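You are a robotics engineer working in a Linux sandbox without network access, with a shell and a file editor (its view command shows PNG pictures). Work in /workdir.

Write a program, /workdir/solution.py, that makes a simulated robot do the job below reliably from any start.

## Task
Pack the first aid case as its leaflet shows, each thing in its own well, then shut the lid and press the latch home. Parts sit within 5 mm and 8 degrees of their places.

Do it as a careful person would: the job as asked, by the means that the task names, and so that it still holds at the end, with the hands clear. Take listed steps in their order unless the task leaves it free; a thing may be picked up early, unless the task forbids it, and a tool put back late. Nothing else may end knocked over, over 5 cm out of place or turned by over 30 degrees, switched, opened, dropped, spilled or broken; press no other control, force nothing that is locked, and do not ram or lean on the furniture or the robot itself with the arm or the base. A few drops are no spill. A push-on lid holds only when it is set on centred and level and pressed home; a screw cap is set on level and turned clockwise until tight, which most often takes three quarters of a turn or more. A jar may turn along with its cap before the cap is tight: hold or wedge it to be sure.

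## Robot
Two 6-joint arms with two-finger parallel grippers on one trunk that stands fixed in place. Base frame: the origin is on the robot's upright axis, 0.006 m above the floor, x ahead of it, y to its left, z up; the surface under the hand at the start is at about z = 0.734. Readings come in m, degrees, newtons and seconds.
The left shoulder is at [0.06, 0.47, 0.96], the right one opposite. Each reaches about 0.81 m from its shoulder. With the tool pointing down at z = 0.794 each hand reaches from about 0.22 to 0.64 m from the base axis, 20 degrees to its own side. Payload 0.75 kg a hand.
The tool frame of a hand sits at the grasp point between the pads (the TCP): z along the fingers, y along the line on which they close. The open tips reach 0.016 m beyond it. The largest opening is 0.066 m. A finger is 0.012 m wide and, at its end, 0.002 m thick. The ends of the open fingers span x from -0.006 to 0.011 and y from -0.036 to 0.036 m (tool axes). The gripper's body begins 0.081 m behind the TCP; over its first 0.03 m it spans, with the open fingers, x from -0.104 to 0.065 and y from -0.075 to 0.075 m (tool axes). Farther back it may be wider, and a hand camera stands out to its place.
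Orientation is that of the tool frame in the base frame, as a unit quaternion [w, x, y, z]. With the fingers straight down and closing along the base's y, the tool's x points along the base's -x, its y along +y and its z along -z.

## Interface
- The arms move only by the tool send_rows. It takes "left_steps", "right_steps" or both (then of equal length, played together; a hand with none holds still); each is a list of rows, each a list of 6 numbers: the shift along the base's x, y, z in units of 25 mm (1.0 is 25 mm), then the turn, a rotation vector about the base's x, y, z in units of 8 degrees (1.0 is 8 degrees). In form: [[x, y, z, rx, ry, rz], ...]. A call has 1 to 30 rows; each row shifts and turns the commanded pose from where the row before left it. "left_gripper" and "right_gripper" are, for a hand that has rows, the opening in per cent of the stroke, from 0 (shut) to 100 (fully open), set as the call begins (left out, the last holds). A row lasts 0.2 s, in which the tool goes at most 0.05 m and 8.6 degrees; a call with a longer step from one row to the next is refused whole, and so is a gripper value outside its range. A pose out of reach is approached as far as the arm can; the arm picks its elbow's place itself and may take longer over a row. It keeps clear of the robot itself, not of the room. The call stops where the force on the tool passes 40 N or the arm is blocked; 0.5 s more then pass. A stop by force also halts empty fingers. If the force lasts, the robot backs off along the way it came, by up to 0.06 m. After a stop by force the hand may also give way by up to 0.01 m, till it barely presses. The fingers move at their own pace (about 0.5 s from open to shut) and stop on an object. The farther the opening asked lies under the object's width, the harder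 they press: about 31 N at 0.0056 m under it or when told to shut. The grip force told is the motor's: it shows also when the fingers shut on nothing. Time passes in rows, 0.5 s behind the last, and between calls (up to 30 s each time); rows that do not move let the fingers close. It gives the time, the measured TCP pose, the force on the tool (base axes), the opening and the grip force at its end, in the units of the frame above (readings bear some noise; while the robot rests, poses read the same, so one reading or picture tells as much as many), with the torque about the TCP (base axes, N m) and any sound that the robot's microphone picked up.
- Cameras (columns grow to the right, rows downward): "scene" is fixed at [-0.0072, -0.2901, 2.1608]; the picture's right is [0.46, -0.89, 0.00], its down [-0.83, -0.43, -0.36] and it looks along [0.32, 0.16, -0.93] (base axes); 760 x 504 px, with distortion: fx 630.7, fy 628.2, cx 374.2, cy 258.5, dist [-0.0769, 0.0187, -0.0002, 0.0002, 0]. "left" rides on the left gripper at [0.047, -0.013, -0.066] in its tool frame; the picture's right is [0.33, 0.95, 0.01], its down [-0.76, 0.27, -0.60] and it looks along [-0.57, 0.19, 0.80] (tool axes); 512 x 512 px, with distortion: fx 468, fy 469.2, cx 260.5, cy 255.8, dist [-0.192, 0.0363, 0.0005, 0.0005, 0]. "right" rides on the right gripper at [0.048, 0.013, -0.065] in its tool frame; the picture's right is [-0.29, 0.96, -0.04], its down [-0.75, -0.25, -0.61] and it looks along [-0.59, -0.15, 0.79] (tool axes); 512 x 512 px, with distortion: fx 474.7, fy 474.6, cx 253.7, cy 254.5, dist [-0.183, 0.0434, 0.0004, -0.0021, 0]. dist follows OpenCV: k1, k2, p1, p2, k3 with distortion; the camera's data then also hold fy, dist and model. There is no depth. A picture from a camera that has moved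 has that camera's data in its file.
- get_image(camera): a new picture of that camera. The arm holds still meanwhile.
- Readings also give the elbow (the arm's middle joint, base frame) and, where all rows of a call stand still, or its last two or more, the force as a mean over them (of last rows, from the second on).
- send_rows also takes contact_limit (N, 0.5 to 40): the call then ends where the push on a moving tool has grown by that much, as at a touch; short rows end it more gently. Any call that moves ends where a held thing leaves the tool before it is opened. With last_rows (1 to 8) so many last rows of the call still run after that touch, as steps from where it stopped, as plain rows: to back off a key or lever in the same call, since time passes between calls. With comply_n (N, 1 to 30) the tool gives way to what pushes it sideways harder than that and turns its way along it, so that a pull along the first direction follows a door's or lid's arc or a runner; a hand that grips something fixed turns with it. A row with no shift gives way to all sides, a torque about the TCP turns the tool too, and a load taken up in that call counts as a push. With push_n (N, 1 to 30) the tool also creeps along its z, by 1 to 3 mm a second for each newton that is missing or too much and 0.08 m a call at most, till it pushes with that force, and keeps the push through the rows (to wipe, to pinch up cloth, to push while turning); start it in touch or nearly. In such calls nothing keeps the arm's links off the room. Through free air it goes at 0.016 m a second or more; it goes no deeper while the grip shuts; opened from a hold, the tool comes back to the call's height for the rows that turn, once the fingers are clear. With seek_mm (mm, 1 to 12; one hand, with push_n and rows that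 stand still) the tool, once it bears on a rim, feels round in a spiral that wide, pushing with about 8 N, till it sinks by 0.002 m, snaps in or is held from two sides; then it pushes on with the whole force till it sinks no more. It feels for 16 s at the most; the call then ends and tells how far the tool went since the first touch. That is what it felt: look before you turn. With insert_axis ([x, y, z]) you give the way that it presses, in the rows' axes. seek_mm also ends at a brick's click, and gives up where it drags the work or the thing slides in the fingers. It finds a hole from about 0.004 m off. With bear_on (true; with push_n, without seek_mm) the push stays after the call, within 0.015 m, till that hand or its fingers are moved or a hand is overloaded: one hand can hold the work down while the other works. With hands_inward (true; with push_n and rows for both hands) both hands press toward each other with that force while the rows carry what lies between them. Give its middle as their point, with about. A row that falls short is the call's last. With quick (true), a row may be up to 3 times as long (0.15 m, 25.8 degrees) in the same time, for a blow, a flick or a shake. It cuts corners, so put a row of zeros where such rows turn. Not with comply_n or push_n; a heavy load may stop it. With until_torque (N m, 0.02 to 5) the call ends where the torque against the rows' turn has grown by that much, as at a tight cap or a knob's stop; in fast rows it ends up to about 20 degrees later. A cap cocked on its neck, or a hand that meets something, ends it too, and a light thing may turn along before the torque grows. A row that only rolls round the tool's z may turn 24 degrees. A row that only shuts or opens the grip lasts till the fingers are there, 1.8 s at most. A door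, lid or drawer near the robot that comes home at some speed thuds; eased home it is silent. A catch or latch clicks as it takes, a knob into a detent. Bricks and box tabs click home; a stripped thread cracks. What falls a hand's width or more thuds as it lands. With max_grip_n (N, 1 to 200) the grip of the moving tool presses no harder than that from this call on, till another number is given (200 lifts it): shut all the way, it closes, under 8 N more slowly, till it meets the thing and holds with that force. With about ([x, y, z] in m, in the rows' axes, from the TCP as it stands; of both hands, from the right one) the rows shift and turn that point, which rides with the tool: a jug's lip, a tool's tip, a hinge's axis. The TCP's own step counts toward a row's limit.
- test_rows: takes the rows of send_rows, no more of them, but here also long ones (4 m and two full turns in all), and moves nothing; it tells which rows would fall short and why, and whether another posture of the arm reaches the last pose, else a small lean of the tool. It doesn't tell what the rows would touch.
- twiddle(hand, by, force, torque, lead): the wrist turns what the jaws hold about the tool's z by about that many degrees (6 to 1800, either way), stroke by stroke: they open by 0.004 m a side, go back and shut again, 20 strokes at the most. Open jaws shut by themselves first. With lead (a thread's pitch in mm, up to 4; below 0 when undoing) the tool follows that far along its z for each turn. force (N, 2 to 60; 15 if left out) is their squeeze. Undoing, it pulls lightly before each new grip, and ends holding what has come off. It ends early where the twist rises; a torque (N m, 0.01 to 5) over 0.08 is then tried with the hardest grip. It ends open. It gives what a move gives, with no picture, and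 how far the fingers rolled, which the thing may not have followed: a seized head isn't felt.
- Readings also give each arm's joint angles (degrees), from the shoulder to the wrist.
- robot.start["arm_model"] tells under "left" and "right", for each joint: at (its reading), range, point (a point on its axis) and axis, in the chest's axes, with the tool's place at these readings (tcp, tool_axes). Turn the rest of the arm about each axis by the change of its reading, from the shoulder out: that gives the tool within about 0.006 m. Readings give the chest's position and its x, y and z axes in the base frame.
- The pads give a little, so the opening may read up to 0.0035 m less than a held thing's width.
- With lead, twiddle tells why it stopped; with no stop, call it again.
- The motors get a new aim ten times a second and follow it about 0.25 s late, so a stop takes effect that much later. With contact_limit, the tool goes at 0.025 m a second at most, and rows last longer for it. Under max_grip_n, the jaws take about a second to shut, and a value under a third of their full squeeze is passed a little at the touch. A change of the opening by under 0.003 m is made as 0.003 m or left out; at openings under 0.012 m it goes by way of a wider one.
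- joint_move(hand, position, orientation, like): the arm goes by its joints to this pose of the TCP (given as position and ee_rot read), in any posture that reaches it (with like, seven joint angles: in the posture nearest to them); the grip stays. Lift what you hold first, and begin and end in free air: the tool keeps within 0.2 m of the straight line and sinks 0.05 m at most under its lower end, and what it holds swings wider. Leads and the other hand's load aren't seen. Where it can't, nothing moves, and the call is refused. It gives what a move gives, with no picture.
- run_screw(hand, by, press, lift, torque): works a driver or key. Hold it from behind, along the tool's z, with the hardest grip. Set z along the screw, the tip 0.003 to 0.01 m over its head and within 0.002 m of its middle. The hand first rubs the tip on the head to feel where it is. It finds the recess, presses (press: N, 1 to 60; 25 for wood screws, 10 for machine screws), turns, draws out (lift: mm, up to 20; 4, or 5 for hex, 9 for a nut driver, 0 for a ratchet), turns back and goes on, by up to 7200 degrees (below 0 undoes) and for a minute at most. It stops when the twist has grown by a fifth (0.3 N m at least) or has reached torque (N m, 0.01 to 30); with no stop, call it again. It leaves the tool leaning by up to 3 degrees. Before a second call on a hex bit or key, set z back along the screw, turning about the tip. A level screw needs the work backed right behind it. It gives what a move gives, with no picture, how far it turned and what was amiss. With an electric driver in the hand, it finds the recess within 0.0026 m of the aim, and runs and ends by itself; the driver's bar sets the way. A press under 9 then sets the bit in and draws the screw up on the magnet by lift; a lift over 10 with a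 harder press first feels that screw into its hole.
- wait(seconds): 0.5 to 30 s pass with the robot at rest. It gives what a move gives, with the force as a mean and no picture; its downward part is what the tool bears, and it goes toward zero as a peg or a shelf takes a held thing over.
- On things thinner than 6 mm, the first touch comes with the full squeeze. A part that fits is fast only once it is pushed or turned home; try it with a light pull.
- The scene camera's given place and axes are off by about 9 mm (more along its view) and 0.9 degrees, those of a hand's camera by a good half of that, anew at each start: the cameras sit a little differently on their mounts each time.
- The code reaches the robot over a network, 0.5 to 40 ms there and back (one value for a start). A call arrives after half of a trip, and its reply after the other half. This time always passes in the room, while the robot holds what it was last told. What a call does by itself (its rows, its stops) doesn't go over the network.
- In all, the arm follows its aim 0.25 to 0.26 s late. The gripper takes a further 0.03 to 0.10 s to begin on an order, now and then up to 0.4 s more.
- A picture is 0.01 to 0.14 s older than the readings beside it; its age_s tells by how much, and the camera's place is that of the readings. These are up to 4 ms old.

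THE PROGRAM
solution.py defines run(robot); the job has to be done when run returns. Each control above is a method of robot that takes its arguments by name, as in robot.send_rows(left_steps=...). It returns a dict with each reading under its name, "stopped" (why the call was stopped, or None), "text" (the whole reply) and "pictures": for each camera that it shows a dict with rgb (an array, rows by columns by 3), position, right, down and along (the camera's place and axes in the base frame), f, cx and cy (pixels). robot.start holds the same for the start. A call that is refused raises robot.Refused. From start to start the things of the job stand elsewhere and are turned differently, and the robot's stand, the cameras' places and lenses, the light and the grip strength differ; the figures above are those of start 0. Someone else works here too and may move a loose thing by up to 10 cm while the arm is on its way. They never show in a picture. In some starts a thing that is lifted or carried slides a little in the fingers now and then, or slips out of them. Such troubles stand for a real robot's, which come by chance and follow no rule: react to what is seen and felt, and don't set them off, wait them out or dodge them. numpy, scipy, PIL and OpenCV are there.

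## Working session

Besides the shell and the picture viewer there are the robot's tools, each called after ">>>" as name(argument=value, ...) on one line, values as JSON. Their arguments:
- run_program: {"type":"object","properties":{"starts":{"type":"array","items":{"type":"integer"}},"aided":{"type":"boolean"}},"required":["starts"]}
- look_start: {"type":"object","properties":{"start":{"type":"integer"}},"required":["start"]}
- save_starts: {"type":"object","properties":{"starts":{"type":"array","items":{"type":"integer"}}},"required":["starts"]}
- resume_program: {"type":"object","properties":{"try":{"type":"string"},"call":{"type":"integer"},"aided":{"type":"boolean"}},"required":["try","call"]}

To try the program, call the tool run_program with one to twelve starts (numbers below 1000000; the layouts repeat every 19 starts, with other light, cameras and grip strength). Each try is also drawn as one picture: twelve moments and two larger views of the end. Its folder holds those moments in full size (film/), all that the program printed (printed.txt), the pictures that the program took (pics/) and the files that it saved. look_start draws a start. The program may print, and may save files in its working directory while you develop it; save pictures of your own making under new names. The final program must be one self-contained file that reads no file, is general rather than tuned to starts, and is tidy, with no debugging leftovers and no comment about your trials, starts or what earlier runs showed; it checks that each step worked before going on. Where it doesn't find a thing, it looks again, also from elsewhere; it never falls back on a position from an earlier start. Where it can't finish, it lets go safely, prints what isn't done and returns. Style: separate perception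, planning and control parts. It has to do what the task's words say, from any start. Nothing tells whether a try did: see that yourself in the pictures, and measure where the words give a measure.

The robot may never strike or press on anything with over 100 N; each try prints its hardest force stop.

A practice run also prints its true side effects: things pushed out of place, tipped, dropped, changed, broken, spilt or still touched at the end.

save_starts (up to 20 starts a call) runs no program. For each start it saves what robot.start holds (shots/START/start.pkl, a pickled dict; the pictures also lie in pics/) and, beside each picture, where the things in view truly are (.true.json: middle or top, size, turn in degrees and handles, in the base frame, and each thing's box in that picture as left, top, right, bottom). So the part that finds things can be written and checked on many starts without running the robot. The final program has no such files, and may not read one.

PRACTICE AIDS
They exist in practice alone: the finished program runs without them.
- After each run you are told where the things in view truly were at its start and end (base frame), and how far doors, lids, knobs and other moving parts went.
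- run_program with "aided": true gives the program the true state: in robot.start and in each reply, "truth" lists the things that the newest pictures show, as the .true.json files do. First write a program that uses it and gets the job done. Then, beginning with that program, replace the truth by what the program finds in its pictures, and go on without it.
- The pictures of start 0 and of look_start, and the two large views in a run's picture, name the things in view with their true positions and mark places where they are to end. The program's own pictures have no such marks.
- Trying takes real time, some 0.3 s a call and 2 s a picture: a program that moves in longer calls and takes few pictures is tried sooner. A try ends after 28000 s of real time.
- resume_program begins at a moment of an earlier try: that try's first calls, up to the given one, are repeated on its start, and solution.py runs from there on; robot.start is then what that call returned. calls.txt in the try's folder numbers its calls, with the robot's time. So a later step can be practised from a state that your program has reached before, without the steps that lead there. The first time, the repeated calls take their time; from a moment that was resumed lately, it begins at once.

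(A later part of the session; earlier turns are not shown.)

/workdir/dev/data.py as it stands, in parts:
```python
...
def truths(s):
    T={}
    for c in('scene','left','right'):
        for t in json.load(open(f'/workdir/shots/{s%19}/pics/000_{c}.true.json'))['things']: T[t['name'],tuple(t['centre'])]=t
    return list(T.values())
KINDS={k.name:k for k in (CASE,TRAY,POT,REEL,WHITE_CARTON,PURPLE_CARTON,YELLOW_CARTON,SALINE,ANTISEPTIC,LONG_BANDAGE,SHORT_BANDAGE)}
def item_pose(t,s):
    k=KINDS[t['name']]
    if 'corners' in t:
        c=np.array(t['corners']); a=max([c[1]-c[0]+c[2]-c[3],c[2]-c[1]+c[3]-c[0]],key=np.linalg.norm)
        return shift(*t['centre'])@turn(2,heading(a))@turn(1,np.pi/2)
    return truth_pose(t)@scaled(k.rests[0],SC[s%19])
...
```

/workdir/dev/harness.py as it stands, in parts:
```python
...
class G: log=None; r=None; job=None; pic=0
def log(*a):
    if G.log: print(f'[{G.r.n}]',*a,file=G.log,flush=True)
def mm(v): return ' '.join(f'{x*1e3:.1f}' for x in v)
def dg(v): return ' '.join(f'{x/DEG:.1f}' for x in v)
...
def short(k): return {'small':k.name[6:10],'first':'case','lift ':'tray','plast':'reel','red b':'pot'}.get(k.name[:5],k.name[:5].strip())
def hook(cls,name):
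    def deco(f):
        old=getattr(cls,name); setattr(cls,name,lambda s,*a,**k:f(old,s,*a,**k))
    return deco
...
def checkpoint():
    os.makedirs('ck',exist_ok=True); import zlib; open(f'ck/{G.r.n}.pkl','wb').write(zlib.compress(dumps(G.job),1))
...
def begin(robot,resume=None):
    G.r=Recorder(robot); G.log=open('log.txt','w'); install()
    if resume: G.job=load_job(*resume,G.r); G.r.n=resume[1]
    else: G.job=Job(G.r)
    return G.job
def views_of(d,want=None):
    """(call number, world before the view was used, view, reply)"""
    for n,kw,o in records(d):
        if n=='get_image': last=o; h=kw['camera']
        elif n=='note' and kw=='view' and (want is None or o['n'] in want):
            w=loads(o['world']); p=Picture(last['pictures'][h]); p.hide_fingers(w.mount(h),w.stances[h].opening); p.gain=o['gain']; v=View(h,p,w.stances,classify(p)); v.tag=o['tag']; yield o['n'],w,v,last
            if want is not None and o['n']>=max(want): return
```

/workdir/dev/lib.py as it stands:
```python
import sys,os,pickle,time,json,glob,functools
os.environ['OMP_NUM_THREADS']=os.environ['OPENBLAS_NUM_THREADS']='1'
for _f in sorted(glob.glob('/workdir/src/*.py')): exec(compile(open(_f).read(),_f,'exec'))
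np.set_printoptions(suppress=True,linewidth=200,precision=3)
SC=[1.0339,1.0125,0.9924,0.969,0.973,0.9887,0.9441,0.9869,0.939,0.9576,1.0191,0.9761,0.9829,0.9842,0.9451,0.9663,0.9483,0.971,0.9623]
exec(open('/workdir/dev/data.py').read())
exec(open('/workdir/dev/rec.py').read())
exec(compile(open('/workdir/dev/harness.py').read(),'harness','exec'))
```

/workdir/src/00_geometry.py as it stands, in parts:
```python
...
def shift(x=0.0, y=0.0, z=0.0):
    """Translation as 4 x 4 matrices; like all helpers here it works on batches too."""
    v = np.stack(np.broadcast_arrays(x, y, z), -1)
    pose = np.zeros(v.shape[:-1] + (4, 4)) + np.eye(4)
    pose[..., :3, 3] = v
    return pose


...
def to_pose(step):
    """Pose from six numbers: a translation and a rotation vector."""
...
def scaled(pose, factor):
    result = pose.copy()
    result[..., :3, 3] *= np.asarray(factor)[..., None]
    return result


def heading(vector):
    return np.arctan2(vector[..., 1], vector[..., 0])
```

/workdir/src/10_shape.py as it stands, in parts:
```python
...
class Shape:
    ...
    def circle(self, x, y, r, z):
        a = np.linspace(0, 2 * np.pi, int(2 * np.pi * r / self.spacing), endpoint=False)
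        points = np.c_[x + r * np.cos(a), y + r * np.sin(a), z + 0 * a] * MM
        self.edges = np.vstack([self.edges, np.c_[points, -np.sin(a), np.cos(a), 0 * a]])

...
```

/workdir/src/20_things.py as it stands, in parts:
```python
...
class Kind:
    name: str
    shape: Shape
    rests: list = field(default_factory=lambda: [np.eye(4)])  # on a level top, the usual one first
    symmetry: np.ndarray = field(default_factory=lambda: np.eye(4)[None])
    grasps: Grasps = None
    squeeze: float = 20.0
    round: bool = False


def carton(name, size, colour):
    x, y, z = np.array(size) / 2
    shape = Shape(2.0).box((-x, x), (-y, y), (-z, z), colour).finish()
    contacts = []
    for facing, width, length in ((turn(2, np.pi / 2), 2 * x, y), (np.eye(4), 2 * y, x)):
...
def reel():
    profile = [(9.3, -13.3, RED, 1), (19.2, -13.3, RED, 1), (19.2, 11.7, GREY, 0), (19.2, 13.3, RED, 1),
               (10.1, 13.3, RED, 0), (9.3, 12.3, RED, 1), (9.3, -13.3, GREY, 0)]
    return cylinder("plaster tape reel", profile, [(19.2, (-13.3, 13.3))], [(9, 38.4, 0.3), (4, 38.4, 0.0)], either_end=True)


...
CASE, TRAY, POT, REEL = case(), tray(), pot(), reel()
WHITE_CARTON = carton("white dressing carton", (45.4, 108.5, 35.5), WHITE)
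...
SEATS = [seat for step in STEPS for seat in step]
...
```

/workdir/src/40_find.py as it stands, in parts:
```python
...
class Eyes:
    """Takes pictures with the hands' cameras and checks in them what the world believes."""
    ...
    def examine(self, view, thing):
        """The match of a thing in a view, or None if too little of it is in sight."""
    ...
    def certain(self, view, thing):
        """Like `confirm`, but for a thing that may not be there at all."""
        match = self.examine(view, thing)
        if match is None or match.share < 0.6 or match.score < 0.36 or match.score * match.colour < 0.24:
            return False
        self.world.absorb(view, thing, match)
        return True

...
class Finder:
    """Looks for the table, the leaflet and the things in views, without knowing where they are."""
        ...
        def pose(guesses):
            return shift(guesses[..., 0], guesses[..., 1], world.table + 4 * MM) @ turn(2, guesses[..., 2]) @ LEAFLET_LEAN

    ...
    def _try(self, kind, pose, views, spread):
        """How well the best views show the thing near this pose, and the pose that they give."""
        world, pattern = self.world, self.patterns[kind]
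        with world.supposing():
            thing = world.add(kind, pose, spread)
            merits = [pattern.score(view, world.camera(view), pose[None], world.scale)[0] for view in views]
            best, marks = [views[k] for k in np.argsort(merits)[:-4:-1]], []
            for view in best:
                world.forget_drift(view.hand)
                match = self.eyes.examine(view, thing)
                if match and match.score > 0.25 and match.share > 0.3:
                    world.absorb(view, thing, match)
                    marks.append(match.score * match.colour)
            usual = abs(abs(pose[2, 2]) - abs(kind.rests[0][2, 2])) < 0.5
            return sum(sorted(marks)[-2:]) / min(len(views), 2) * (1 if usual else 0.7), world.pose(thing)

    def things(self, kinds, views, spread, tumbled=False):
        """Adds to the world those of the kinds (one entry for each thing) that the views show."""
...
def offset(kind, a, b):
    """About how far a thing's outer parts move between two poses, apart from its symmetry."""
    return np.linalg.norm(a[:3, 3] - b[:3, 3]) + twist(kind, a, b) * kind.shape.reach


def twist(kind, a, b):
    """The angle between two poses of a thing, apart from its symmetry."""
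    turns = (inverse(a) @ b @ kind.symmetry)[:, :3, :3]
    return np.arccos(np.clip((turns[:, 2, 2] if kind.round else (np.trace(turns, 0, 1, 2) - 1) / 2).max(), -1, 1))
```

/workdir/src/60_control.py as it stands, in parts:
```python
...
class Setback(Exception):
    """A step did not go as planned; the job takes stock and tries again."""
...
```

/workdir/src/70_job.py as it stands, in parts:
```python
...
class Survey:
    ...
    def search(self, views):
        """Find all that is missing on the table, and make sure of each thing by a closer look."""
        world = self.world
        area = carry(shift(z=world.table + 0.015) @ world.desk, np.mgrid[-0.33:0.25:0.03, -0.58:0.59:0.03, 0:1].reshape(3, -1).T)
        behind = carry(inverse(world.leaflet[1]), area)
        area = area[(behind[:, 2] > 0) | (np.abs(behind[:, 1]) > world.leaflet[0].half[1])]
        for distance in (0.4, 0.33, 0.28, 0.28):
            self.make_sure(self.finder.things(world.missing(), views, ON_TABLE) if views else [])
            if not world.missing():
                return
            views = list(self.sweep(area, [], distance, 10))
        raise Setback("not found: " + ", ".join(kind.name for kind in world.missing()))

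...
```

```bash
cd /workdir; cat > dev/t_state.py <<'E'
exec(open('/workdir/dev/lib.py').read())
d=sys.argv[1]; s=int(d.split('start')[1]); last=int(sys.argv[2])
T=truths(s); tz=np.median([t['foot_top_z'][0] for t in T if 'foot_top_z' in t]); print('true',SC[s%19],tz,[ (t['centre'],t['yaw']) for t in T if t['name']==CASE.name])
for n,w,v,o in views_of(d):
    if n>last: break
    c=w.first(CASE); sd=np.sqrt(np.diag(w.covariance))
    print(n,v.hand,f'sc {w.scale:.3f}+-{sd[SCALE]:.3f} z {w.table:.4f}+-{sd[HEIGHT]:.4f}',c and w.pose(c)[:3,3],c and round(heading(w.pose(c)[:3,0])/DEG,1),dg(w.zero(v.hand)),'|',dg(sd[ZERO[v.hand]]))
E
python3 dev/t_state.py 009_start39 64; python3 dev/t_state.py 009_start47 80; tail -c 2500 runs/009_start39/printed.txt
```

```text
true 1.0125 0.736 [([0.46, -0.057, 0.784], -80.0)]
6 right sc 0.980+-0.040 z 0.7380+-0.0120 None None 0.0 0.0 0.0 0.0 0.0 0.0 | 1.5 0.8 0.8 3.2 1.5 3.2
9 right sc 0.955+-0.021 z 0.7354+-0.0105 [ 0.42  -0.058  0.764] -74.5 -0.3 -0.3 -0.3 5.5 -0.5 1.5 | 1.4 0.7 0.7 0.5 1.2 2.3
11 right sc 0.986+-0.013 z 0.7198+-0.0078 [ 0.434 -0.048  0.75 ] -77.3 -0.0 -0.7 -0.1 5.1 1.0 4.1 | 1.4 0.6 0.6 0.2 0.6 1.0
13 right sc 0.988+-0.012 z 0.7180+-0.0075 [ 0.438 -0.048  0.748] -78.0 0.1 -0.6 0.1 5.1 0.8 4.9 | 1.4 0.6 0.6 0.2 0.5 0.7
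16 right sc 0.991+-0.011 z 0.7156+-0.0070 [ 0.438 -0.047  0.746] -77.9 0.1 -0.5 0.1 5.1 0.7 4.9 | 1.4 0.5 0.6 0.2 0.5 0.7
18 right sc 0.997+-0.008 z 0.7125+-0.0063 [ 0.442 -0.047  0.743] -78.5 -0.0 -0.4 0.0 5.0 0.7 5.4 | 1.4 0.5 0.6 0.2 0.4 0.5
21 left sc 0.999+-0.007 z 0.7108+-0.0055 [ 0.442 -0.046  0.741] -78.5 0.0 0.0 0.0 0.0 0.0 0.0 | 1.5 0.8 0.8 3.2 1.5 3.2
23 left sc 0.998+-0.006 z 0.7097+-0.0049 [ 0.45  -0.053  0.74 ] -79.5 -0.8 -0.3 0.0 1.8 1.1 1.4 | 0.7 0.6 0.7 0.9 0.7 1.3
25 left sc 0.999+-0.006 z 0.7083+-0.0046 [ 0.453 -0.054  0.739] -79.9 -0.4 -0.0 -0.0 1.0 1.1 2.4 | 0.4 0.5 0.6 0.4 0.4 0.8
28 left sc 0.999+-0.005 z 0.7085+-0.0037 [ 0.453 -0.054  0.739] -79.9 -0.4 -0.0 -0.1 0.9 1.1 2.5 | 0.3 0.5 0.5 0.4 0.4 0.7
30 left sc 0.999+-0.005 z 0.7086+-0.0036 [ 0.453 -0.055  0.739] -79.9 -0.4 -0.0 -0.0 0.9 1.2 2.5 | 0.3 0.4 0.5 0.3 0.3 0.7
34 left sc 1.000+-0.005 z 0.7080+-0.0032 [ 0.453 -0.054  0.738] -79.9 -0.3 0.1 0.0 0.8 1.0 2.6 | 0.3 0.4 0.5 0.3 0.3 0.6
37 right sc 1.000+-0.005 z 0.7080+-0.0032 [ 0.453 -0.054  0.738] -79.9 -1.4 -0.2 -0.0 5.0 0.6 5.4 | 0.3 0.4 0.5 0.2 0.4 0.5
40 left sc 1.000+-0.005 z 0.7080+-0.0032 [ 0.453 -0.054  0.738] -79.9 -0.3 0.1 0.0 0.8 1.0 2.6 | 0.3 0.4 0.5 0.3 0.3 0.6
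43 right sc 1.000+-0.005 z 0.7080+-0.0032 [ 0.453 -0.054  0.738] -79.9 -1.4 -0.2 -0.0 5.0 0.6 5.4 | 0.3 0.4 0.5 0.2 0.4 0.5
46 left sc 1.000+-0.005 z 0.7080+-0.0032 [ 0.453 -0.054  0.738] -79.9 -0.3 0.1 0.0 0.8 1.0 2.6 | 0.3 0.4 0.5 0.3 0.3 0.6
49 right sc 1.000+-0.005 z 0.7080+-0.0032 [ 0.453 -0.054  0.738] -79.9 -1.4 -0.2 -0.0 5.0 0.6 5.4 | 0.3 0.4 0.5 0.2 0.4 0.5
52 left sc 1.000+-0.005 z 0.7080+-0.0032 [ 0.453 -0.054  0.738] -79.9 -0.3 0.1 0.0 0.8 1.0 2.6 | 0.3 0.4 0.5 0.3 0.3 0.6
55 right sc 1.000+-0.005 z 0.7080+-0.0032 [ 0.453 -0.054  0.738] -79.9 -1.4 -0.2 -0.0 5.0 0.6 5.4 | 0.3 0.4 0.5 0.2 0.4 0.5
57 right sc 1.000+-0.005 z 0.7080+-0.0032 [ 0.453 -0.054  0.738] -79.9 -1.4 -0.2 -0.0 5.0 0.6 5.4 | 0.3 0.4 0.5 0.2 0.4 0.5
59 right sc 1.000+-0.005 z 0.7080+-0.0032 [ 0.453 -0.054  0.738] -79.9 -1.4 -0.2 -0.0 5.0 0.6 5.4 | 0.3 0.4 0.5 0.2 0.4 0.5
61 right sc 1.000+-0.005 z 0.7080+-0.0032 [ 0.453 -0.054  0.738] -79.9 -1.4 -0.2 -0.0 5.0 0.6 5.4 | 0.3 0.4 0.5 0.2 0.4 0.5
63 right sc 1.000+-0.005 z 0.7080+-0.0032 [ 0.453 -0.054  0.738] -79.9 -1.4 -0.2 -0.0 5.0 0.6 5.4 | 0.3 0.4 0.5 0.2 0.4 0.5
true 0.9576 0.743 [([0.383, -0.036, 0.788], -84.0)]
6 right sc 0.980+-0.040 z 0.7380+-0.0120 None None 0.0 0.0 0.0 0.0 0.0 0.0 | 1.5 0.8 0.8 3.2 1.5 3.2
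8 right sc 0.970+-0.023 z 0.7366+-0.0105 [ 0.386 -0.035  0.745] -82.8 0.4 -0.4 -0.4 -1.7 -1.3 0.1 | 1.4 0.7 0.7 0.9 1.1 2.5
10 right sc 0.960+-0.018 z 0.7351+-0.0082 [ 0.387 -0.036  0.744] -83.0 0.5 -0.1 0.1 -1.7 -1.9 0.8 | 1.4 0.6 0.6 0.4 0.5 0.6
12 right sc 0.959+-0.015 z 0.7336+-0.0066 [ 0.387 -0.036  0.742] -83.1 0.5 0.1 0.3 -1.7 -2.1 0.9 | 1.4 0.5 0.6 0.4 0.5 0.6
15 right sc 0.958+-0.009 z 0.7334+-0.0056 [ 0.387 -0.037  0.742] -83.3 0.5 0.2 0.2 -1.6 -2.2 1.1 | 1.4 0.5 0.5 0.3 0.4 0.5
17 right sc 0.959+-0.008 z 0.7337+-0.0049 [ 0.386 -0.038  0.742] -83.3 0.5 0.2 0.1 -1.6 -2.1 1.1 | 1.4 0.4 0.5 0.2 0.2 0.5
22 left sc 0.960+-0.008 z 0.7333+-0.0048 [ 0.386 -0.037  0.742] -83.3 0.0 0.0 0.0 0.0 0.0 0.0 | 1.5 0.8 0.8 3.2 1.5 3.2
25 left sc 0.959+-0.008 z 0.7346+-0.0045 [ 0.384 -0.037  0.743] -83.1 0.9 0.1 0.1 0.0 -0.7 -0.3 | 0.7 0.5 0.7 0.8 0.8 1.2
27 left sc 0.962+-0.007 z 0.7339+-0.0043 [ 0.381 -0.034  0.742] -82.7 0.1 -0.0 -0.2 0.7 0.1 -1.3 | 0.5 0.5 0.6 0.4 0.5 0.8
30 left sc 0.960+-0.007 z 0.7349+-0.0041 [ 0.382 -0.035  0.743] -82.8 -0.0 -0.0 -0.2 0.7 0.1 -1.4 | 0.4 0.5 0.6 0.4 0.4 0.7
32 left sc 0.960+-0.007 z 0.7351+-0.0040 [ 0.382 -0.035  0.744] -82.8 -0.1 -0.0 -0.3 0.8 0.1 -1.5 | 0.4 0.5 0.6 0.3 0.4 0.7
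35 left sc 0.961+-0.006 z 0.7345+-0.0034 [ 0.383 -0.035  0.743] -83.0 -0.1 -0.0 -0.3 0.9 0.1 -1.4 | 0.4 0.5 0.6 0.3 0.4 0.7
38 right sc 0.961+-0.006 z 0.7345+-0.0034 [ 0.383 -0.035  0.743] -83.0 0.9 0.1 0.1 -1.6 -2.0 1.1 | 0.3 0.4 0.4 0.1 0.2 0.5
41 left sc 0.961+-0.006 z 0.7345+-0.0034 [ 0.383 -0.035  0.743] -83.0 -0.1 -0.0 -0.3 0.9 0.1 -1.4 | 0.4 0.5 0.6 0.3 0.4 0.7
44 right sc 0.961+-0.006 z 0.7345+-0.0034 [ 0.383 -0.035  0.743] -83.0 0.9 0.1 0.1 -1.6 -2.0 1.1 | 0.3 0.4 0.4 0.1 0.2 0.5
47 right sc 0.961+-0.006 z 0.7345+-0.0034 [ 0.383 -0.035  0.743] -83.0 0.9 0.1 0.1 -1.6 -2.0 1.1 | 0.3 0.4 0.4 0.1 0.2 0.5
50 left sc 0.961+-0.006 z 0.7345+-0.0034 [ 0.383 -0.035  0.743] -83.0 -0.1 -0.0 -0.3 0.9 0.1 -1.4 | 0.4 0.5 0.6 0.3 0.4 0.7
53 right sc 0.961+-0.006 z 0.7345+-0.0034 [ 0.383 -0.035  0.743] -83.0 0.9 0.1 0.1 -1.6 -2.0 1.1 | 0.3 0.4 0.4 0.1 0.2 0.5
55 right sc 0.961+-0.006 z 0.7345+-0.0034 [ 0.383 -0.035  0.743] -83.0 0.9 0.1 0.1 -1.6 -2.0 1.1 | 0.3 0.4 0.4 0.1 0.2 0.5
57 right sc 0.950+-0.004 z 0.7379+-0.0028 [ 0.385 -0.035  0.746] -83.1 0.7 0.3 -0.3 -1.5 -2.0 1.2 | 0.2 0.3 0.3 0.1 0.2 0.5
59 right sc 0.946+-0.003 z 0.7429+-0.0024 [ 0.384 -0.038  0.751] -83.2 0.6 0.2 -0.3 -1.5 -1.8 1.1 | 0.2 0.2 0.3 0.1 0.2 0.5
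61 right sc 0.945+-0.003 z 0.7423+-0.0024 [ 0.385 -0.037  0.75 ] -83.3 0.6 0.4 -0.5 -1.5 -1.8 1.2 | 0.1 0.2 0.3 0.1 0.2 0.5
64 left sc 0.947+-0.002 z 0.7380+-0.0019 [ 0.387 -0.037  0.746] -83.6 0.2 0.7 -0.8 0.7 -0.2 -0.6 | 0.3 0.3 0.5 0.3 0.4 0.5
66 left sc 0.945+-0.002 z 0.7400+-0.0017 [ 0.387 -0.039  0.748] -83.6 -0.1 1.0 -1.6 0.9 0.2 -0.9 | 0.2 0.3 0.4 0.2 0.3 0.5
68 left sc 0.944+-0.002 z 0.7405+-0.0016 [ 0.387 -0.039  0.748] -83.6 0.1 0.9 -1.7 0.7 0.5 -0.7 | 0.2 0.2 0.3 0.2 0.3 0.5
70 left sc 0.947+-0.001 z 0.7389+-0.0014 [ 0.387 -0.037  0.747] -83.5 0.2 0.7 -1.7 0.7 0.8 -0.6 | 0.1 0.2 0.3 0.1 0.3 0.4
3 306 103
Traceback (most recent call last):
  File "solution.py", line 4, in run
    try: job.survey.begin()
         ~~~~~~~~~~~~~~~~^^
  File "/workdir/src/70_job.py", line 88, in begin
    self.search(views)
    ~~~~~~~~~~~^^^^^^^
  File "/workdir/src/70_job.py", line 136, in search
    raise Setback("not found: " + ", ".join(kind.name for kind in world.missing()))
<run_path>.Setback: not found: red balm pot, yellow plaster carton, long crepe bandage, long crepe bandage, long crepe bandage, small saline bottle, small antiseptic bottle, lift out tray, short crepe bandage, plaster tape reel, plaster tape reel
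```

```bash
cd /workdir; python3 - <<'E'
import re
s=open('src/40_find.py').read()
s=s.replace("""            usual = abs(abs(pose[2, 2]) - abs(kind.rests[0][2, 2])) < 0.5
            return sum(sorted(marks)[-2:]) / min(len(views), 2) * (1 if usual else 0.7), world.pose(thing)
""","""            fitted = shift(*pose[:3, 3]) @ to_pose(world.state[thing.slot]) @ scaled(pose, 0)
        usual = abs(abs(pose[2, 2]) - abs(kind.rests[0][2, 2])) < 0.5
        return sum(sorted(marks)[-2:]) / min(len(views), 2) * (1 if usual else 0.7), fitted
""")
open('src/40_find.py','w').write(s)
E
cat >> dev/harness.py <<'E'
def survey_report(w,s):
    """errors of found things against the truth, after removing the best rigid plane motion"""
    T=[(KINDS[t['name']],item_pose(t,s)) for t in truths(s) if t['name'] in KINDS]; P=[]
    for t in w.things:
        c=[p for k,p in T if k is t.kind]
        if c: P.append((t,w.pose(t),min(c,key=lambda p:np.linalg.norm((p-w.pose(t))[:2,3]))))
    if not P: return 'nothing'
    d=np.array([(a-b)[:3,3] for t,a,b in P]); m=np.median(d,0)
    out=f'n {len(w.things)} scale {w.scale-SC[s%19]:+.3f} med {mm(m)} '
    for (t,a,b),e in zip(P,d-m):
        if np.linalg.norm(e)>.005 or twist(t.kind,a,b)>3*DEG: out+=f'{short(t.kind)} {np.linalg.norm(e)*1e3:.0f}/{twist(t.kind,a,b)/DEG:.0f} '
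    return out+' missing '+','.join(short(k) for k in w.missing())
def start_no(): return int(os.getcwd().split('start')[-1])
E
cat > solution.py <<'E'
exec(open('/workdir/dev/lib.py').read())
def run(robot):
    job=begin(robot); w=job.world
    @hook(Survey,'make_sure')
    def _(old,s,things):
        print(len(things),end=' '); old(s,things)
        if G.r.n>130: raise Setback('enough')
    try: job.survey.begin()
    except Exception as e: print(repr(e)[:100]); log(traceback.format_exc())
    checkpoint(); print(G.r.n,round(time.process_time()),survey_report(w,start_no()))
E
```

```text
(no output)
```

>>> run_program(starts=[0,1,2,3,4,5])

```text
start 0: the program ran to its end; ended at 222 s after 70 calls; force stops 0; side effects: none; picture: runs/010_start0/film.png
truly, at the start (base frame, m): first aid case middle [0.419, -0.032, 0.784], turned 177.0 degrees; white dressing carton middle [0.312, -0.163, 0.753], turned 87.0 degrees; purple lozenge carton middle [0.368, 0.301, 0.76], turned 135.0 degrees; yellow plaster carton middle [0.445, 0.336, 0.774], turned 23.0 degrees; small saline bottle middle [0.62, 0.296, 0.795], turned -180.0 degrees; small antiseptic bottle middle [0.288, 0.116, 0.795], turned 84.0 degrees; red balm pot middle [0.504, -0.375, 0.757], turned -78.0 degrees; long crepe bandage middle [0.513, 0.373, 0.749]; long crepe bandage middle [0.522, 0.114, 0.749]; long crepe bandage middle [0.587, 0.2, 0.749]; lift out tray middle [0.355, -0.318, 0.748], turned -61.0 degrees; short crepe bandage middle [0.375, 0.211, 0.747]; plaster tape reel middle [0.46, -0.199, 0.748], turned 101.0 degrees; plaster tape reel middle [0.38, -0.525, 0.748], turned 125.0 degrees; green latch middle [0.412, -0.192, 1.011], turned to 70.0 degrees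 (shut 0.0, open 80.0); case lid middle [0.412, -0.177, 0.909], turned to 110.0 degrees (shut 0.0, open 110.0)
truly, at the end (base frame, m): first aid case middle [0.419, -0.032, 0.784], turned 177.0 degrees; white dressing carton middle [0.312, -0.163, 0.753], turned 87.0 degrees; purple lozenge carton middle [0.368, 0.301, 0.76], turned 135.0 degrees; yellow plaster carton middle [0.445, 0.336, 0.774], turned 23.0 degrees; small saline bottle middle [0.62, 0.296, 0.795], turned -180.0 degrees; small antiseptic bottle middle [0.288, 0.116, 0.795], turned 84.0 degrees; red balm pot middle [0.504, -0.375, 0.757], turned -78.0 degrees; long crepe bandage middle [0.513, 0.373, 0.749]; long crepe bandage middle [0.522, 0.114, 0.749]; long crepe bandage middle [0.587, 0.2, 0.749]; lift out tray middle [0.355, -0.318, 0.748], turned -61.0 degrees; short crepe bandage middle [0.375, 0.211, 0.747]; plaster tape reel middle [0.46, -0.199, 0.748], turned 101.0 degrees; plaster tape reel middle [0.38, -0.525, 0.748], turned 125.0 degrees; green latch middle [0.412, -0.192, 1.011], turned to 70.0 degrees (shut 0.0, open 80.0); case lid middle [0.412, -0.177, 0.909], turned to 110.0 degrees (shut 0.0, open 110.0)
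truly, parts that move: green latch turns from 0 (shut) to 80 (open) degrees: 70 at the start, 70 to 70 on the way, 70 at the end; case lid turns from 0 (shut) to 110 (open) degrees: 110 at the start, 110 to 110 on the way, 110 at the end; green case handle turns from 0 (shut) to 90 (open) degrees: 0 at the start, 0 to 0 on the way, 0 at the end
13 70 39 n 14 scale -0.009 med -0.5 -1.6 0.1 pot 7/0 white 197/31 reel 7/0  missing

start 1: the program ran to its end; ended at 239 s after 71 calls; force stops 0; side effects: none; picture: runs/010_start1/film.png
truly, at the start (base frame, m): first aid case middle [0.46, -0.057, 0.784], turned -80.0 degrees; white dressing carton middle [0.505, -0.453, 0.754], turned 130.0 degrees; purple lozenge carton middle [0.364, 0.341, 0.761], turned -84.0 degrees; yellow plaster carton middle [0.547, 0.125, 0.775], turned 77.0 degrees; small saline bottle middle [0.421, 0.17, 0.795], turned 67.0 degrees; small antiseptic bottle middle [0.28, 0.094, 0.795], turned 39.0 degrees; red balm pot middle [0.525, -0.284, 0.758], turned 18.0 degrees; long crepe bandage middle [0.46, 0.305, 0.75]; long crepe bandage middle [0.26, 0.269, 0.75]; long crepe bandage middle [0.589, 0.304, 0.75]; lift out tray middle [0.401, -0.305, 0.75], turned -85.0 degrees; short crepe bandage middle [0.357, 0.263, 0.748]; plaster tape reel middle [0.565, -0.363, 0.749], turned -148.0 degrees; plaster tape reel middle [0.634, -0.154, 0.749], turned -99.0 degrees; case lid middle [0.601, -0.032, 0.907], turned to 110.0 degrees (shut 0.0, open 110.0); green latch middle [0.615, -0.029, 1.007], turned to 70.0 degrees (shut 0.0, open 80.0)
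truly, at the end (base frame, m): first aid case middle [0.46, -0.057, 0.784], turned -80.0 degrees; white dressing carton middle [0.505, -0.453, 0.754], turned 130.0 degrees; purple lozenge carton middle [0.364, 0.341, 0.761], turned -84.0 degrees; yellow plaster carton middle [0.547, 0.125, 0.775], turned 77.0 degrees; small saline bottle middle [0.421, 0.17, 0.795], turned 67.0 degrees; small antiseptic bottle middle [0.28, 0.094, 0.795], turned 39.0 degrees; red balm pot middle [0.525, -0.284, 0.758], turned 18.0 degrees; long crepe bandage middle [0.46, 0.305, 0.75]; long crepe bandage middle [0.26, 0.269, 0.75]; long crepe bandage middle [0.589, 0.304, 0.75]; lift out tray middle [0.401, -0.305, 0.75], turned -85.0 degrees; short crepe bandage middle [0.357, 0.263, 0.748]; plaster tape reel middle [0.565, -0.363, 0.749], turned -148.0 degrees; plaster tape reel middle [0.634, -0.154, 0.749], turned -99.0 degrees; green plug middle [0.481, 0.599, 0.743], turned 144.0 degrees
truly, parts that move: case lid turns from 0 (shut) to 110 (open) degrees: 110 at the start, 110 to 110 on the way, 110 at the end; green latch turns from 0 (shut) to 80 (open) degrees: 70 at the start, 70 to 70 on the way, 70 at the end; green case handle turns from 0 (shut) to 90 (open) degrees: 0 at the start, 0 to 0 on the way, 0 at the end
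13 71 42 n 14 scale -0.003 med -1.4 1.3 -3.1  missing

start 2: the program ran to its end; ended at 418 s after 134 calls; force stops 0; side effects: none; picture: runs/010_start2/film.png
truly, at the start (base frame, m): first aid case middle [0.398, -0.271, 0.797], turned -95.0 degrees; white dressing carton middle [0.366, -0.612, 0.767], turned 87.0 degrees; purple lozenge carton middle [0.615, -0.591, 0.774], turned -5.0 degrees; yellow plaster carton middle [0.594, -0.141, 0.787], turned 139.0 degrees; small saline bottle middle [0.28, -0.07, 0.807], turned -148.0 degrees; small antiseptic bottle middle [0.446, 0.057, 0.807], turned -8.0 degrees; red balm pot middle [0.449, 0.152, 0.771], turned 114.0 degrees; long crepe bandage middle [0.472, -0.012, 0.763]; long crepe bandage middle [0.401, -0.081, 0.763]; long crepe bandage middle [0.334, 0.229, 0.763]; lift out tray middle [0.462, -0.504, 0.763], turned -101.0 degrees; short crepe bandage middle [0.604, -0.677, 0.761]; plaster tape reel middle [0.573, -0.355, 0.762], turned 72.0 degrees; plaster tape reel middle [0.641, 0.021, 0.762], turned -87.0 degrees; green latch middle [0.551, -0.284, 1.015], turned to 70.0 degrees (shut 0.0, open 80.0); case lid middle [0.537, -0.283, 0.917], turned to 110.0 degrees (shut 0.0, open 110.0)
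truly, at the end (base frame, m): first aid case middle [0.398, -0.271, 0.797], turned -95.0 degrees; white dressing carton middle [0.366, -0.612, 0.767], turned 87.0 degrees; purple lozenge carton middle [0.615, -0.591, 0.774], turned -5.0 degrees; yellow plaster carton middle [0.594, -0.141, 0.787], turned 139.0 degrees; small saline bottle middle [0.28, -0.07, 0.807], turned -148.0 degrees; small antiseptic bottle middle [0.446, 0.057, 0.807], turned -8.0 degrees; red balm pot middle [0.449, 0.152, 0.771], turned 114.0 degrees; long crepe bandage middle [0.472, -0.012, 0.763]; long crepe bandage middle [0.401, -0.081, 0.763]; long crepe bandage middle [0.334, 0.229, 0.763]; lift out tray middle [0.462, -0.504, 0.763], turned -101.0 degrees; short crepe bandage middle [0.604, -0.677, 0.761]; plaster tape reel middle [0.573, -0.355, 0.762], turned 72.0 degrees; plaster tape reel middle [0.641, 0.021, 0.762], turned -87.0 degrees; case lid middle [0.537, -0.283, 0.917], turned to 110.0 degrees (shut 0.0, open 110.0); green latch middle [0.551, -0.284, 1.015], turned to 70.0 degrees (shut 0.0, open 80.0)
truly, parts that move: green latch turns from 0 (shut) to 80 (open) degrees: 70 at the start, 70 to 70 on the way, 70 at the end; case lid turns from 0 (shut) to 110 (open) degrees: 110 at the start, 110 to 110 on the way, 110 at the end; green case handle turns from 0 (shut) to 90 (open) degrees: 0 at the start, 0 to 0 on the way, 0 at the end
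13 3 Setback('enough')
134 54 n 13 scale -0.007 med -2.7 1.3 2.4  missing reel

start 3: the program ran to its end; ended at 445 s after 148 calls; force stops 0; side effects: none; picture: runs/010_start3/film.png
truly, at the start (base frame, m): first aid case middle [0.487, -0.024, 0.782], turned 161.0 degrees; white dressing carton middle [0.309, -0.46, 0.753], turned -35.0 degrees; purple lozenge carton middle [0.557, -0.29, 0.759], turned 95.0 degrees; yellow plaster carton middle [0.558, 0.448, 0.773], turned -39.0 degrees; small antiseptic bottle middle [0.678, 0.261, 0.792], turned 3.0 degrees; red balm pot middle [0.576, 0.332, 0.757], turned -176.0 degrees; long crepe bandage middle [0.291, 0.388, 0.749]; long crepe bandage middle [0.433, 0.481, 0.749]; long crepe bandage middle [0.531, 0.198, 0.749]; lift out tray middle [0.355, -0.264, 0.749], turned -179.0 degrees; short crepe bandage middle [0.366, 0.347, 0.747]; plaster tape reel middle [0.426, -0.465, 0.748], turned -86.0 degrees; plaster tape reel middle [0.486, -0.412, 0.748], turned 111.0 degrees; green latch middle [0.439, -0.167, 0.995], turned to 70.0 degrees (shut 0.0, open 80.0); case lid middle [0.443, -0.154, 0.899], turned to 110.0 degrees (shut 0.0, open 110.0); green case handle middle [0.44, -0.159, 0.871], turned to 0.0 degrees (shut 0.0, open 90.0)
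truly, at the end (base frame, m): first aid case middle [0.487, -0.024, 0.782], turned 161.0 degrees; white dressing carton middle [0.309, -0.46, 0.753], turned -35.0 degrees; purple lozenge carton middle [0.557, -0.29, 0.759], turned 95.0 degrees; yellow plaster carton middle [0.558, 0.448, 0.773], turned -39.0 degrees; small saline bottle middle [0.338, 0.207, 0.792], turned -55.0 degrees; small antiseptic bottle middle [0.678, 0.261, 0.792], turned 3.0 degrees; red balm pot middle [0.576, 0.332, 0.757], turned -176.0 degrees; long crepe bandage middle [0.291, 0.388, 0.749]; long crepe bandage middle [0.433, 0.481, 0.749]; long crepe bandage middle [0.531, 0.198, 0.749]; lift out tray middle [0.355, -0.264, 0.749], turned -179.0 degrees; short crepe bandage middle [0.366, 0.347, 0.747]; plaster tape reel middle [0.426, -0.465, 0.748], turned -86.0 degrees; plaster tape reel middle [0.486, -0.412, 0.748], turned 111.0 degrees; green latch middle [0.439, -0.167, 0.995], turned to 70.0 degrees (shut 0.0, open 80.0); green case handle middle [0.44, -0.159, 0.871], turned to 0.0 degrees (shut 0.0, open 90.0)
truly, parts that move: green latch turns from 0 (shut) to 80 (open) degrees: 70 at the start, 70 to 70 on the way, 70 at the end; case lid turns from 0 (shut) to 110 (open) degrees: 110 at the start, 110 to 110 on the way, 110 at the end; green case handle turns from 0 (shut) to 90 (open) degrees: 0 at the start, 0 to 0 on the way, 0 at the end
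12 2 2 Setback('enough')
148 43 n 12 scale -0.003 med 6.1 -4.3 1.9 tray 5/0 white 5/1  missing reel,reel

start 4: the program ran to its end; ended at 235 s after 66 calls; force stops 0; side effects: none; picture: runs/010_start4/film.png
truly, at the start (base frame, m): first aid case middle [0.541, 0.026, 0.791], turned 31.0 degrees; white dressing carton middle [0.384, -0.484, 0.762], turned -38.0 degrees; purple lozenge carton middle [0.574, -0.18, 0.769], turned 24.0 degrees; yellow plaster carton middle [0.701, 0.265, 0.782], turned 159.0 degrees; small saline bottle middle [0.324, -0.093, 0.802], turned -4.0 degrees; small antiseptic bottle middle [0.362, 0.365, 0.802], turned -36.0 degrees; red balm pot middle [0.351, 0.011, 0.766], turned -167.0 degrees; long crepe bandage middle [0.436, 0.247, 0.759]; long crepe bandage middle [0.558, 0.361, 0.759]; long crepe bandage middle [0.299, 0.143, 0.759]; lift out tray middle [0.365, -0.288, 0.758], turned -2.0 degrees; short crepe bandage middle [0.552, -0.308, 0.757]; plaster tape reel middle [0.507, -0.503, 0.758], turned -165.0 degrees; plaster tape reel middle [0.481, 0.398, 0.758], turned 123.0 degrees; green latch middle [0.463, 0.156, 1.006], turned to 70.0 degrees (shut 0.0, open 80.0); case lid middle [0.47, 0.144, 0.91], turned to 110.0 degrees (shut 0.0, open 110.0)
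truly, at the end (base frame, m): first aid case middle [0.541, 0.026, 0.791], turned 31.0 degrees; white dressing carton middle [0.384, -0.484, 0.762], turned -38.0 degrees; purple lozenge carton middle [0.574, -0.18, 0.769], turned 24.0 degrees; yellow plaster carton middle [0.701, 0.265, 0.782], turned 159.0 degrees; small saline bottle middle [0.324, -0.093, 0.802], turned -4.0 degrees; small antiseptic bottle middle [0.362, 0.365, 0.802], turned -36.0 degrees; red balm pot middle [0.351, 0.011, 0.766], turned -167.0 degrees; long crepe bandage middle [0.558, 0.361, 0.759]; long crepe bandage middle [0.299, 0.143, 0.759]; lift out tray middle [0.365, -0.288, 0.758], turned -2.0 degrees; short crepe bandage middle [0.552, -0.308, 0.757]; plaster tape reel middle [0.507, -0.503, 0.758], turned -165.0 degrees; plaster tape reel middle [0.481, 0.398, 0.758], turned 123.0 degrees; case lid middle [0.47, 0.144, 0.91], turned to 110.0 degrees (shut 0.0, open 110.0); green case handle middle [0.468, 0.149, 0.882], turned to 0.0 degrees (shut 0.0, open 90.0); green latch middle [0.463, 0.156, 1.006], turned to 70.0 degrees (shut 0.0, open 80.0)
truly, parts that move: green latch turns from 0 (shut) to 80 (open) degrees: 70 at the start, 70 to 70 on the way, 70 at the end; case lid turns from 0 (shut) to 110 (open) degrees: 110 at the start, 110 to 110 on the way, 110 at the end; green case handle turns from 0 (shut) to 90 (open) degrees: 0 at the start, 0 to 0 on the way, 0 at the end
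13 66 40 n 14 scale -0.001 med 2.3 -5.7 -3.1  missing

start 5: the program ran to its end; ended at 480 s after 162 calls; force stops 0; side effects: none; picture: runs/010_start5/film.png
truly, at the start (base frame, m): first aid case middle [0.523, -0.054, 0.791], turned -49.0 degrees; white dressing carton middle [0.396, -0.459, 0.762], turned -29.0 degrees; purple lozenge carton middle [0.322, -0.151, 0.768], turned 38.0 degrees; yellow plaster carton middle [0.448, 0.415, 0.782], turned -79.0 degrees; small saline bottle middle [0.484, 0.227, 0.802], turned -166.0 degrees; small antiseptic bottle middle [0.322, -0.019, 0.802], turned -94.0 degrees; red balm pot middle [0.54, -0.362, 0.766], turned -119.0 degrees; long crepe bandage middle [0.572, 0.285, 0.758]; long crepe bandage middle [0.32, 0.139, 0.758]; long crepe bandage middle [0.444, 0.16, 0.758]; lift out tray middle [0.376, -0.291, 0.758], turned -99.0 degrees; short crepe bandage middle [0.345, 0.285, 0.756]; plaster tape reel middle [0.534, -0.284, 0.757], turned 63.0 degrees; plaster tape reel middle [0.515, -0.559, 0.757], turned -106.0 degrees; green latch middle [0.639, 0.048, 1.009], turned to 70.0 degrees (shut 0.0, open 80.0); case lid middle [0.628, 0.038, 0.911], turned to 110.0 degrees (shut 0.0, open 110.0)
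truly, at the end (base frame, m): first aid case middle [0.523, -0.054, 0.791], turned -49.0 degrees; white dressing carton middle [0.396, -0.459, 0.762], turned -29.0 degrees; purple lozenge carton middle [0.322, -0.151, 0.768], turned 38.0 degrees; yellow plaster carton middle [0.448, 0.415, 0.782], turned -79.0 degrees; small saline bottle middle [0.484, 0.227, 0.802], turned -166.0 degrees; small antiseptic bottle middle [0.322, -0.019, 0.802], turned -94.0 degrees; red balm pot middle [0.54, -0.362, 0.766], turned -119.0 degrees; long crepe bandage middle [0.572, 0.285, 0.758]; long crepe bandage middle [0.32, 0.139, 0.758]; long crepe bandage middle [0.444, 0.16, 0.758]; lift out tray middle [0.376, -0.291, 0.758], turned -99.0 degrees; short crepe bandage middle [0.345, 0.285, 0.756]; plaster tape reel middle [0.534, -0.284, 0.757], turned 63.0 degrees; plaster tape reel middle [0.515, -0.559, 0.757], turned -106.0 degrees; first aid case leaflet middle [0.79, -0.445, 0.886], turned -87.0 degrees
truly, parts that move: green latch turns from 0 (shut) to 80 (open) degrees: 70 at the start, 70 to 70 on the way, 70 at the end; case lid turns from 0 (shut) to 110 (open) degrees: 110 at the start, 110 to 110 on the way, 110 at the end; green case handle turns from 0 (shut) to 90 (open) degrees: 0 at the start, 0 to 0 on the way, 0 at the end
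13 1 1 1 Setback('enough')
162 45 n 13 scale -0.002 med -3.9 1.5 -1.4  missing reel
```

```bash
cd /workdir; for s in 2 3 5; do echo == $s; grep -h "reel" runs/010_start$s/log.txt | head -8; done; echo; grep white runs/010_start0/log.txt; for k in reel pot tray white purpl yello sali anti long short; do echo -n "$k: "; grep -h " $k sc" runs/010_start*/log.txt | awk '$8>0.6{printf "%s/%s ",$4,$6}' | sed 's/0\.//g'; echo; done
cat > dev/show.py <<'E'
# show.py dir n[:thing] ... -> tmp/show.png  (believed model in blue, fitted in green/red)
exec(open('/workdir/dev/lib.py').read())
def overlay(w,v,names=None,z=2,crop=True):
    im=cv2.resize(np.clip(v.picture.raw*v.picture.gain,0,255).astype(np.uint8)[...,::-1],None,fx=z,fy=z,interpolation=cv2.INTER_CUBIC); P=[]
    E=Eyes(None,w)
    for t in w.things:
        if names and short(t.kind) not in names: continue
        m=E.examine(v,t)
        if not m: continue
        P.append(m.pixels)
        for p,k in zip(m.pixels,m.weight): cv2.circle(im,tuple(int(x) for x in ((p+.5)*z-.5)*16),12,(0,int(255*min(1,k*2)),int(255*(1-min(1,k*2)))),-1,cv2.LINE_AA,4)
        cv2.putText(im,f'{m.score:.2f}/{m.colour:.2f}',tuple((m.pixels.min(0)*z).astype(int)),0,.45,(255,0,0))
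    if names and P and crop:
        P=np.vstack(P)*z; c=(P.max(0)+P.min(0))/2; r=np.ptp(P,axis=0).max()/2+25*z
        im=cv2.getRectSubPix(im,(int(2*r),int(2*r)),tuple(c))
    return im
def sheet(ims,size=560,cols=3,name='show'):
    ims=[cv2.resize(i,(size,size),interpolation=cv2.INTER_AREA) for i in ims]; cols=min(cols,len(ims)); ims+=[0*ims[0]]*(-len(ims)%cols)
    cv2.imwrite(f'/workdir/tmp/{name}.png',np.vstack([np.hstack(ims[i:i+cols]) for i in range(0,len(ims),cols)]))
if __name__=='__main__':
    ims=[]; size=480
    for a in sys.argv[1:]:
        if 'start' in a: d=a; continue
        if a.startswith('-s'): size=int(a[2:]); continue
        n,*names=a.split(':')
        for n,w,v,o in views_of(d,[int(n)]): im=cv2.resize(overlay(w,v,names,3),(size,size),interpolation=cv2.INTER_AREA); cv2.putText(im,f'{n} {v.hand}',(5,15),0,.5,(0,0,255)); ims.append(im)
    sheet(ims,size)
E
```

```text
== 2
[95]    reel sc 0.22 col 0.74 sh 1.00 n 153 sur 3.0
[97]    reel sc 0.25 col 0.77 sh 1.00 n 152 sur 3.1
[134]    reel sc 0.38 col 0.78 sh 1.00 n 153 sur 1.9
== 3
[56]    reel sc 0.31 col 0.80 sh 1.00 n 152 sur 1.1
[58]    reel sc 0.31 col 0.81 sh 1.00 n 152 sur 1.3
[104]    reel sc 0.32 col 0.93 sh 1.00 n 150 sur 0.9
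[104]    reel sc 0.29 col 0.87 sh 1.00 n 152 sur 1.3
[106]    reel sc 0.33 col 0.90 sh 1.00 n 150 sur 1.6
[106]    reel sc 0.27 col 0.85 sh 1.00 n 153 sur 1.6
[108]    reel sc 0.32 col 0.88 sh 1.00 n 150 sur 1.5
[110]    reel sc 0.32 col 0.80 sh 1.00 n 152 sur 1.4
== 5
[50]    reel sc 0.30 col 0.87 sh 1.00 n 152 sur 1.1
[52]    reel sc 0.33 col 0.88 sh 1.00 n 152 sur 1.2
[56]    reel sc 0.44 col 0.76 sh 1.00 n 151 sur 1.9
[94]    reel sc 0.30 col 0.87 sh 1.00 n 152 sur 1.2
[96]    reel sc 0.29 col 0.82 sh 1.00 n 151 sur 1.2
[126]    reel sc 0.33 col 0.78 sh 1.00 n 151 sur 0.6
[128]    reel sc 0.32 col 0.77 sh 1.00 n 151 sur 1.1
[160]    reel sc 0.29 col 0.81 sh 1.00 n 151 sur 0.5

[54]    white sc 0.47 col 0.87 sh 0.43 n 86 sur 1.9
[56]    white sc 0.38 col 0.83 sh 1.00 n 280 sur 4.0
reel: 46/92 44/82 50/80 52/72 22/74 25/77 38/78 31/80 31/81 32/93 29/87 33/90 27/85 32/88 32/80 29/86 35/82 27/81 31/76 34/81 40/91 38/83 30/87 33/88 44/76 30/87 29/82 33/78 32/77 29/81 25/83 
pot: 36/93 43/76 48/91 60/89 48/88 50/97 
tray: 73/1.00 79/99 72/1.00 78/1.00 75/95 72/89 
white: 38/83 73/95 52/89 58/91 62/88 53/96 
purpl: 63/86 67/95 49/58 67/98 76/85 55/97 
yello: 64/75 61/92 74/95 48/85 63/99 43/89 
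sali: 50/93 48/64 30/78 31/86 31/91 37/88 38/90 43/79 55/98 
anti: 61/59 61/81 48/81 58/88 52/90 54/94 
long: 41/95 52/96 47/98 44/93 42/1.00 46/94 48/99 48/99 51/98 47/99 58/99 53/97 47/94 49/99 44/99 39/99 49/99 46/95 
short: 43/89 54/98 51/99 57/98 54/99 56/98 
```

```bash
cd /workdir; grep -B3 "sali sc 0.3[01]" runs/010_*/log.txt | grep sali; python3 dev/show.py -s420 010_start2 95:reel 010_start3 56:reel 010_start5 52:reel 010_start0 56:white 56
```

```text
runs/010_start2/log.txt:[88]    sali sc 0.30 col 0.78 sh 0.65 n 154 sur 1.1
runs/010_start2/log.txt:[90]    sali sc 0.31 col 0.86 sh 1.00 n 258 sur 1.0
runs/010_start2/log.txt:[92]    sali sc 0.31 col 0.91 sh 1.00 n 250 sur 0.7
```

View /workdir/tmp/show.png

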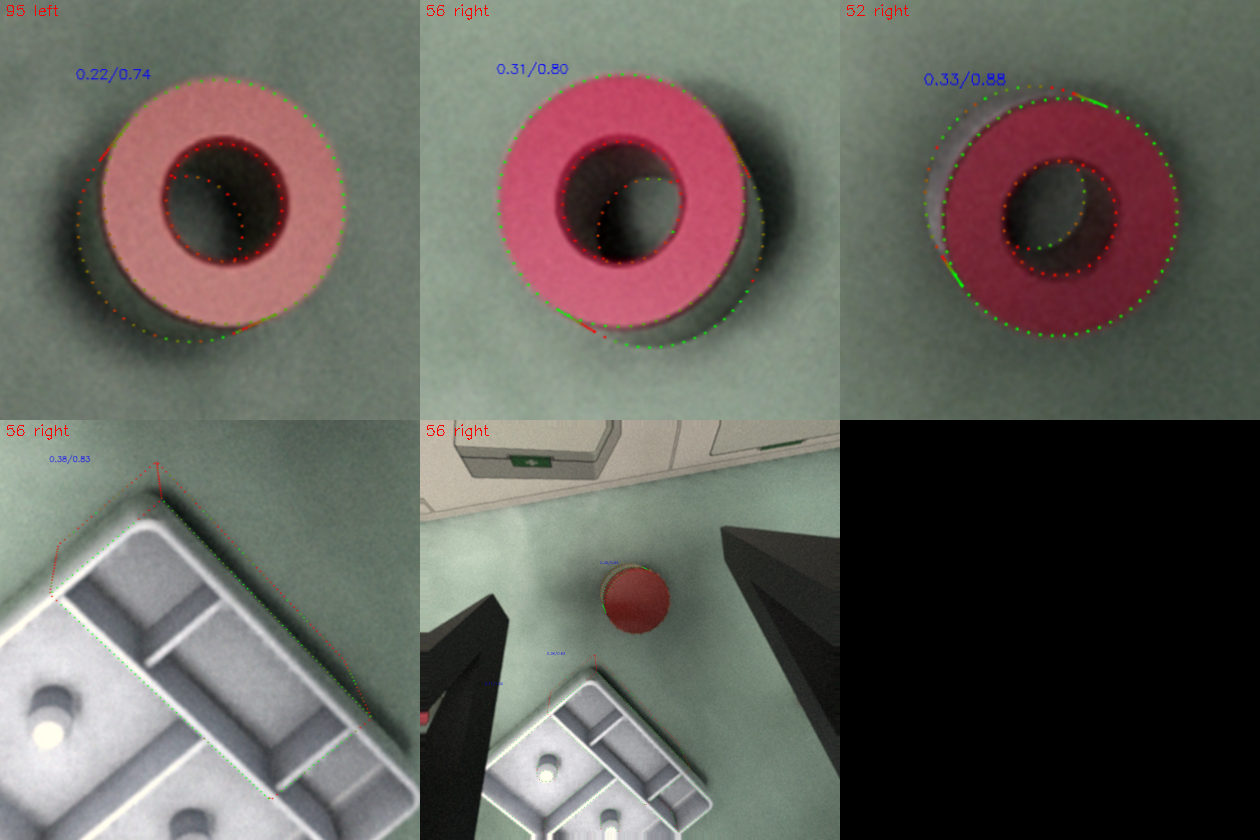

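```bash
cd /workdir; python3 - <<'E'
s=open('src/20_things.py').read()
s=s.replace("""    profile = [(9.3, -13.3, RED, 1), (19.2, -13.3, RED, 1), (19.2, 11.7, GREY, 0), (19.2, 13.3, RED, 1),
               (10.1, 13.3, RED, 0), (9.3, 12.3, RED, 1), (9.3, -13.3, GREY, 0)]
""","""    profile = [(9.3, -12.3, RED, 0), (10.0, -13.3, RED, 1), (19.2, -13.3, RED, 1), (19.2, -11.7, RED, 0), (19.2, 11.7, GREY, 0),
               (19.2, 13.3, RED, 1), (10.0, 13.3, RED, 1), (9.3, 12.3, RED, 0), (9.3, -12.3, GREY, 0)]
""")
s=s.replace("""    round: bool = False
""","""    round: bool = False

    @property
    def proof(self):
        \"\"\"The share of its edges that must show to tell it for sure; white things have nothing else.\"\"\"
        return {TRAY: 0.55, WHITE_CARTON: 0.45}.get(self, 0.28)
""")
open('src/20_things.py','w').write(s)
s=open('src/40_find.py').read()
s=s.replace("match.score < 0.36 or match.score * match.colour < 0.24","match.score < thing.kind.proof or match.score * match.colour < 0.22")
open('src/40_find.py','w').write(s)
E
cat > dev/t_find.py <<'E'
exec(open('/workdir/dev/lib.py').read())
def survey_of(d):
    V=[]
    for n,w,v,o in views_of(d):
        if w.leaflet: break
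        v.picture._smooth=None; V.append(v)
    g={v.hand:v.picture.gain for v in V}
    for v in V: v.picture.gain=g[v.hand]
    s=int(d.split('start')[1]); true=[(KINDS[t['name']],item_pose(t,s)) for t in truths(s) if t['name'] in KINDS]
    c=[p for k,p in true if k is CASE][0]; A=shift(*(w.pose(w.first(CASE))-c)[:3,3]); true=[(k,A@p) for k,p in true]
    w.things=w.all(CASE); return w,V,true
if __name__=='__main__':
  for d in sys.argv[1:]:
    d=d.split('/')[-1]; w,V,true=survey_of(d); F=Finder(w,Eyes(None,w)); t0=time.time()
    found=F.things([s.kind for s in SEATS],V,ON_TABLE)
    off=lambda kk,q:min([offset(kk,p,q) for k,p in true if k is kk],default=0)
    print(d,len(V),'found',len(found),round(time.time()-t0),'wrong',[short(t.kind) for t in found if off(t.kind,w.pose(t))>.022],end=' ')
    good=[(short(k),round(max([m for m,q,kk in F.trials if kk is k and offset(k,p,q)<.022],default=-.01)*100)) for k,p in true if k is not CASE]
    bad=sorted([(round(m*100),short(kk)) for m,q,kk in F.trials if off(kk,q)>.022])[::-1][:3]
    print(*[f'{a}:{b}' for a,b in sorted(good,key=lambda g:g[1])[:3]],'| bad',*[f'{b}:{a}' for a,b in bad],flush=True)
E
(python3 dev/t_find.py runs/010_start[012] & python3 dev/t_find.py runs/010_start[345]; wait)
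```

```text
010_start3 18 found 12 17 wrong ['tray'] tray:-1 reel:9 reel:21 | bad yello:51 yello:50 white:40
010_start0 18 found 13 20 wrong ['white'] white:-1 reel:35 reel:35 | bad yello:48 white:40 white:39
010_start4 17 found 13 18 wrong [] reel:30 reel:31 sali:38 | bad purpl:55 purpl:54 yello:50
010_start1 21 found 13 22 wrong [] reel:34 long:35 long:36 | bad tray:46 tray:46 tray:46
010_start5 17 found 13 20 wrong [] reel:28 reel:37 long:42 | bad purpl:47 purpl:47 white:44
010_start2 26 found 13 26 wrong [] reel:21 sali:35 reel:36 | bad purpl:45 purpl:45 tray:43
```

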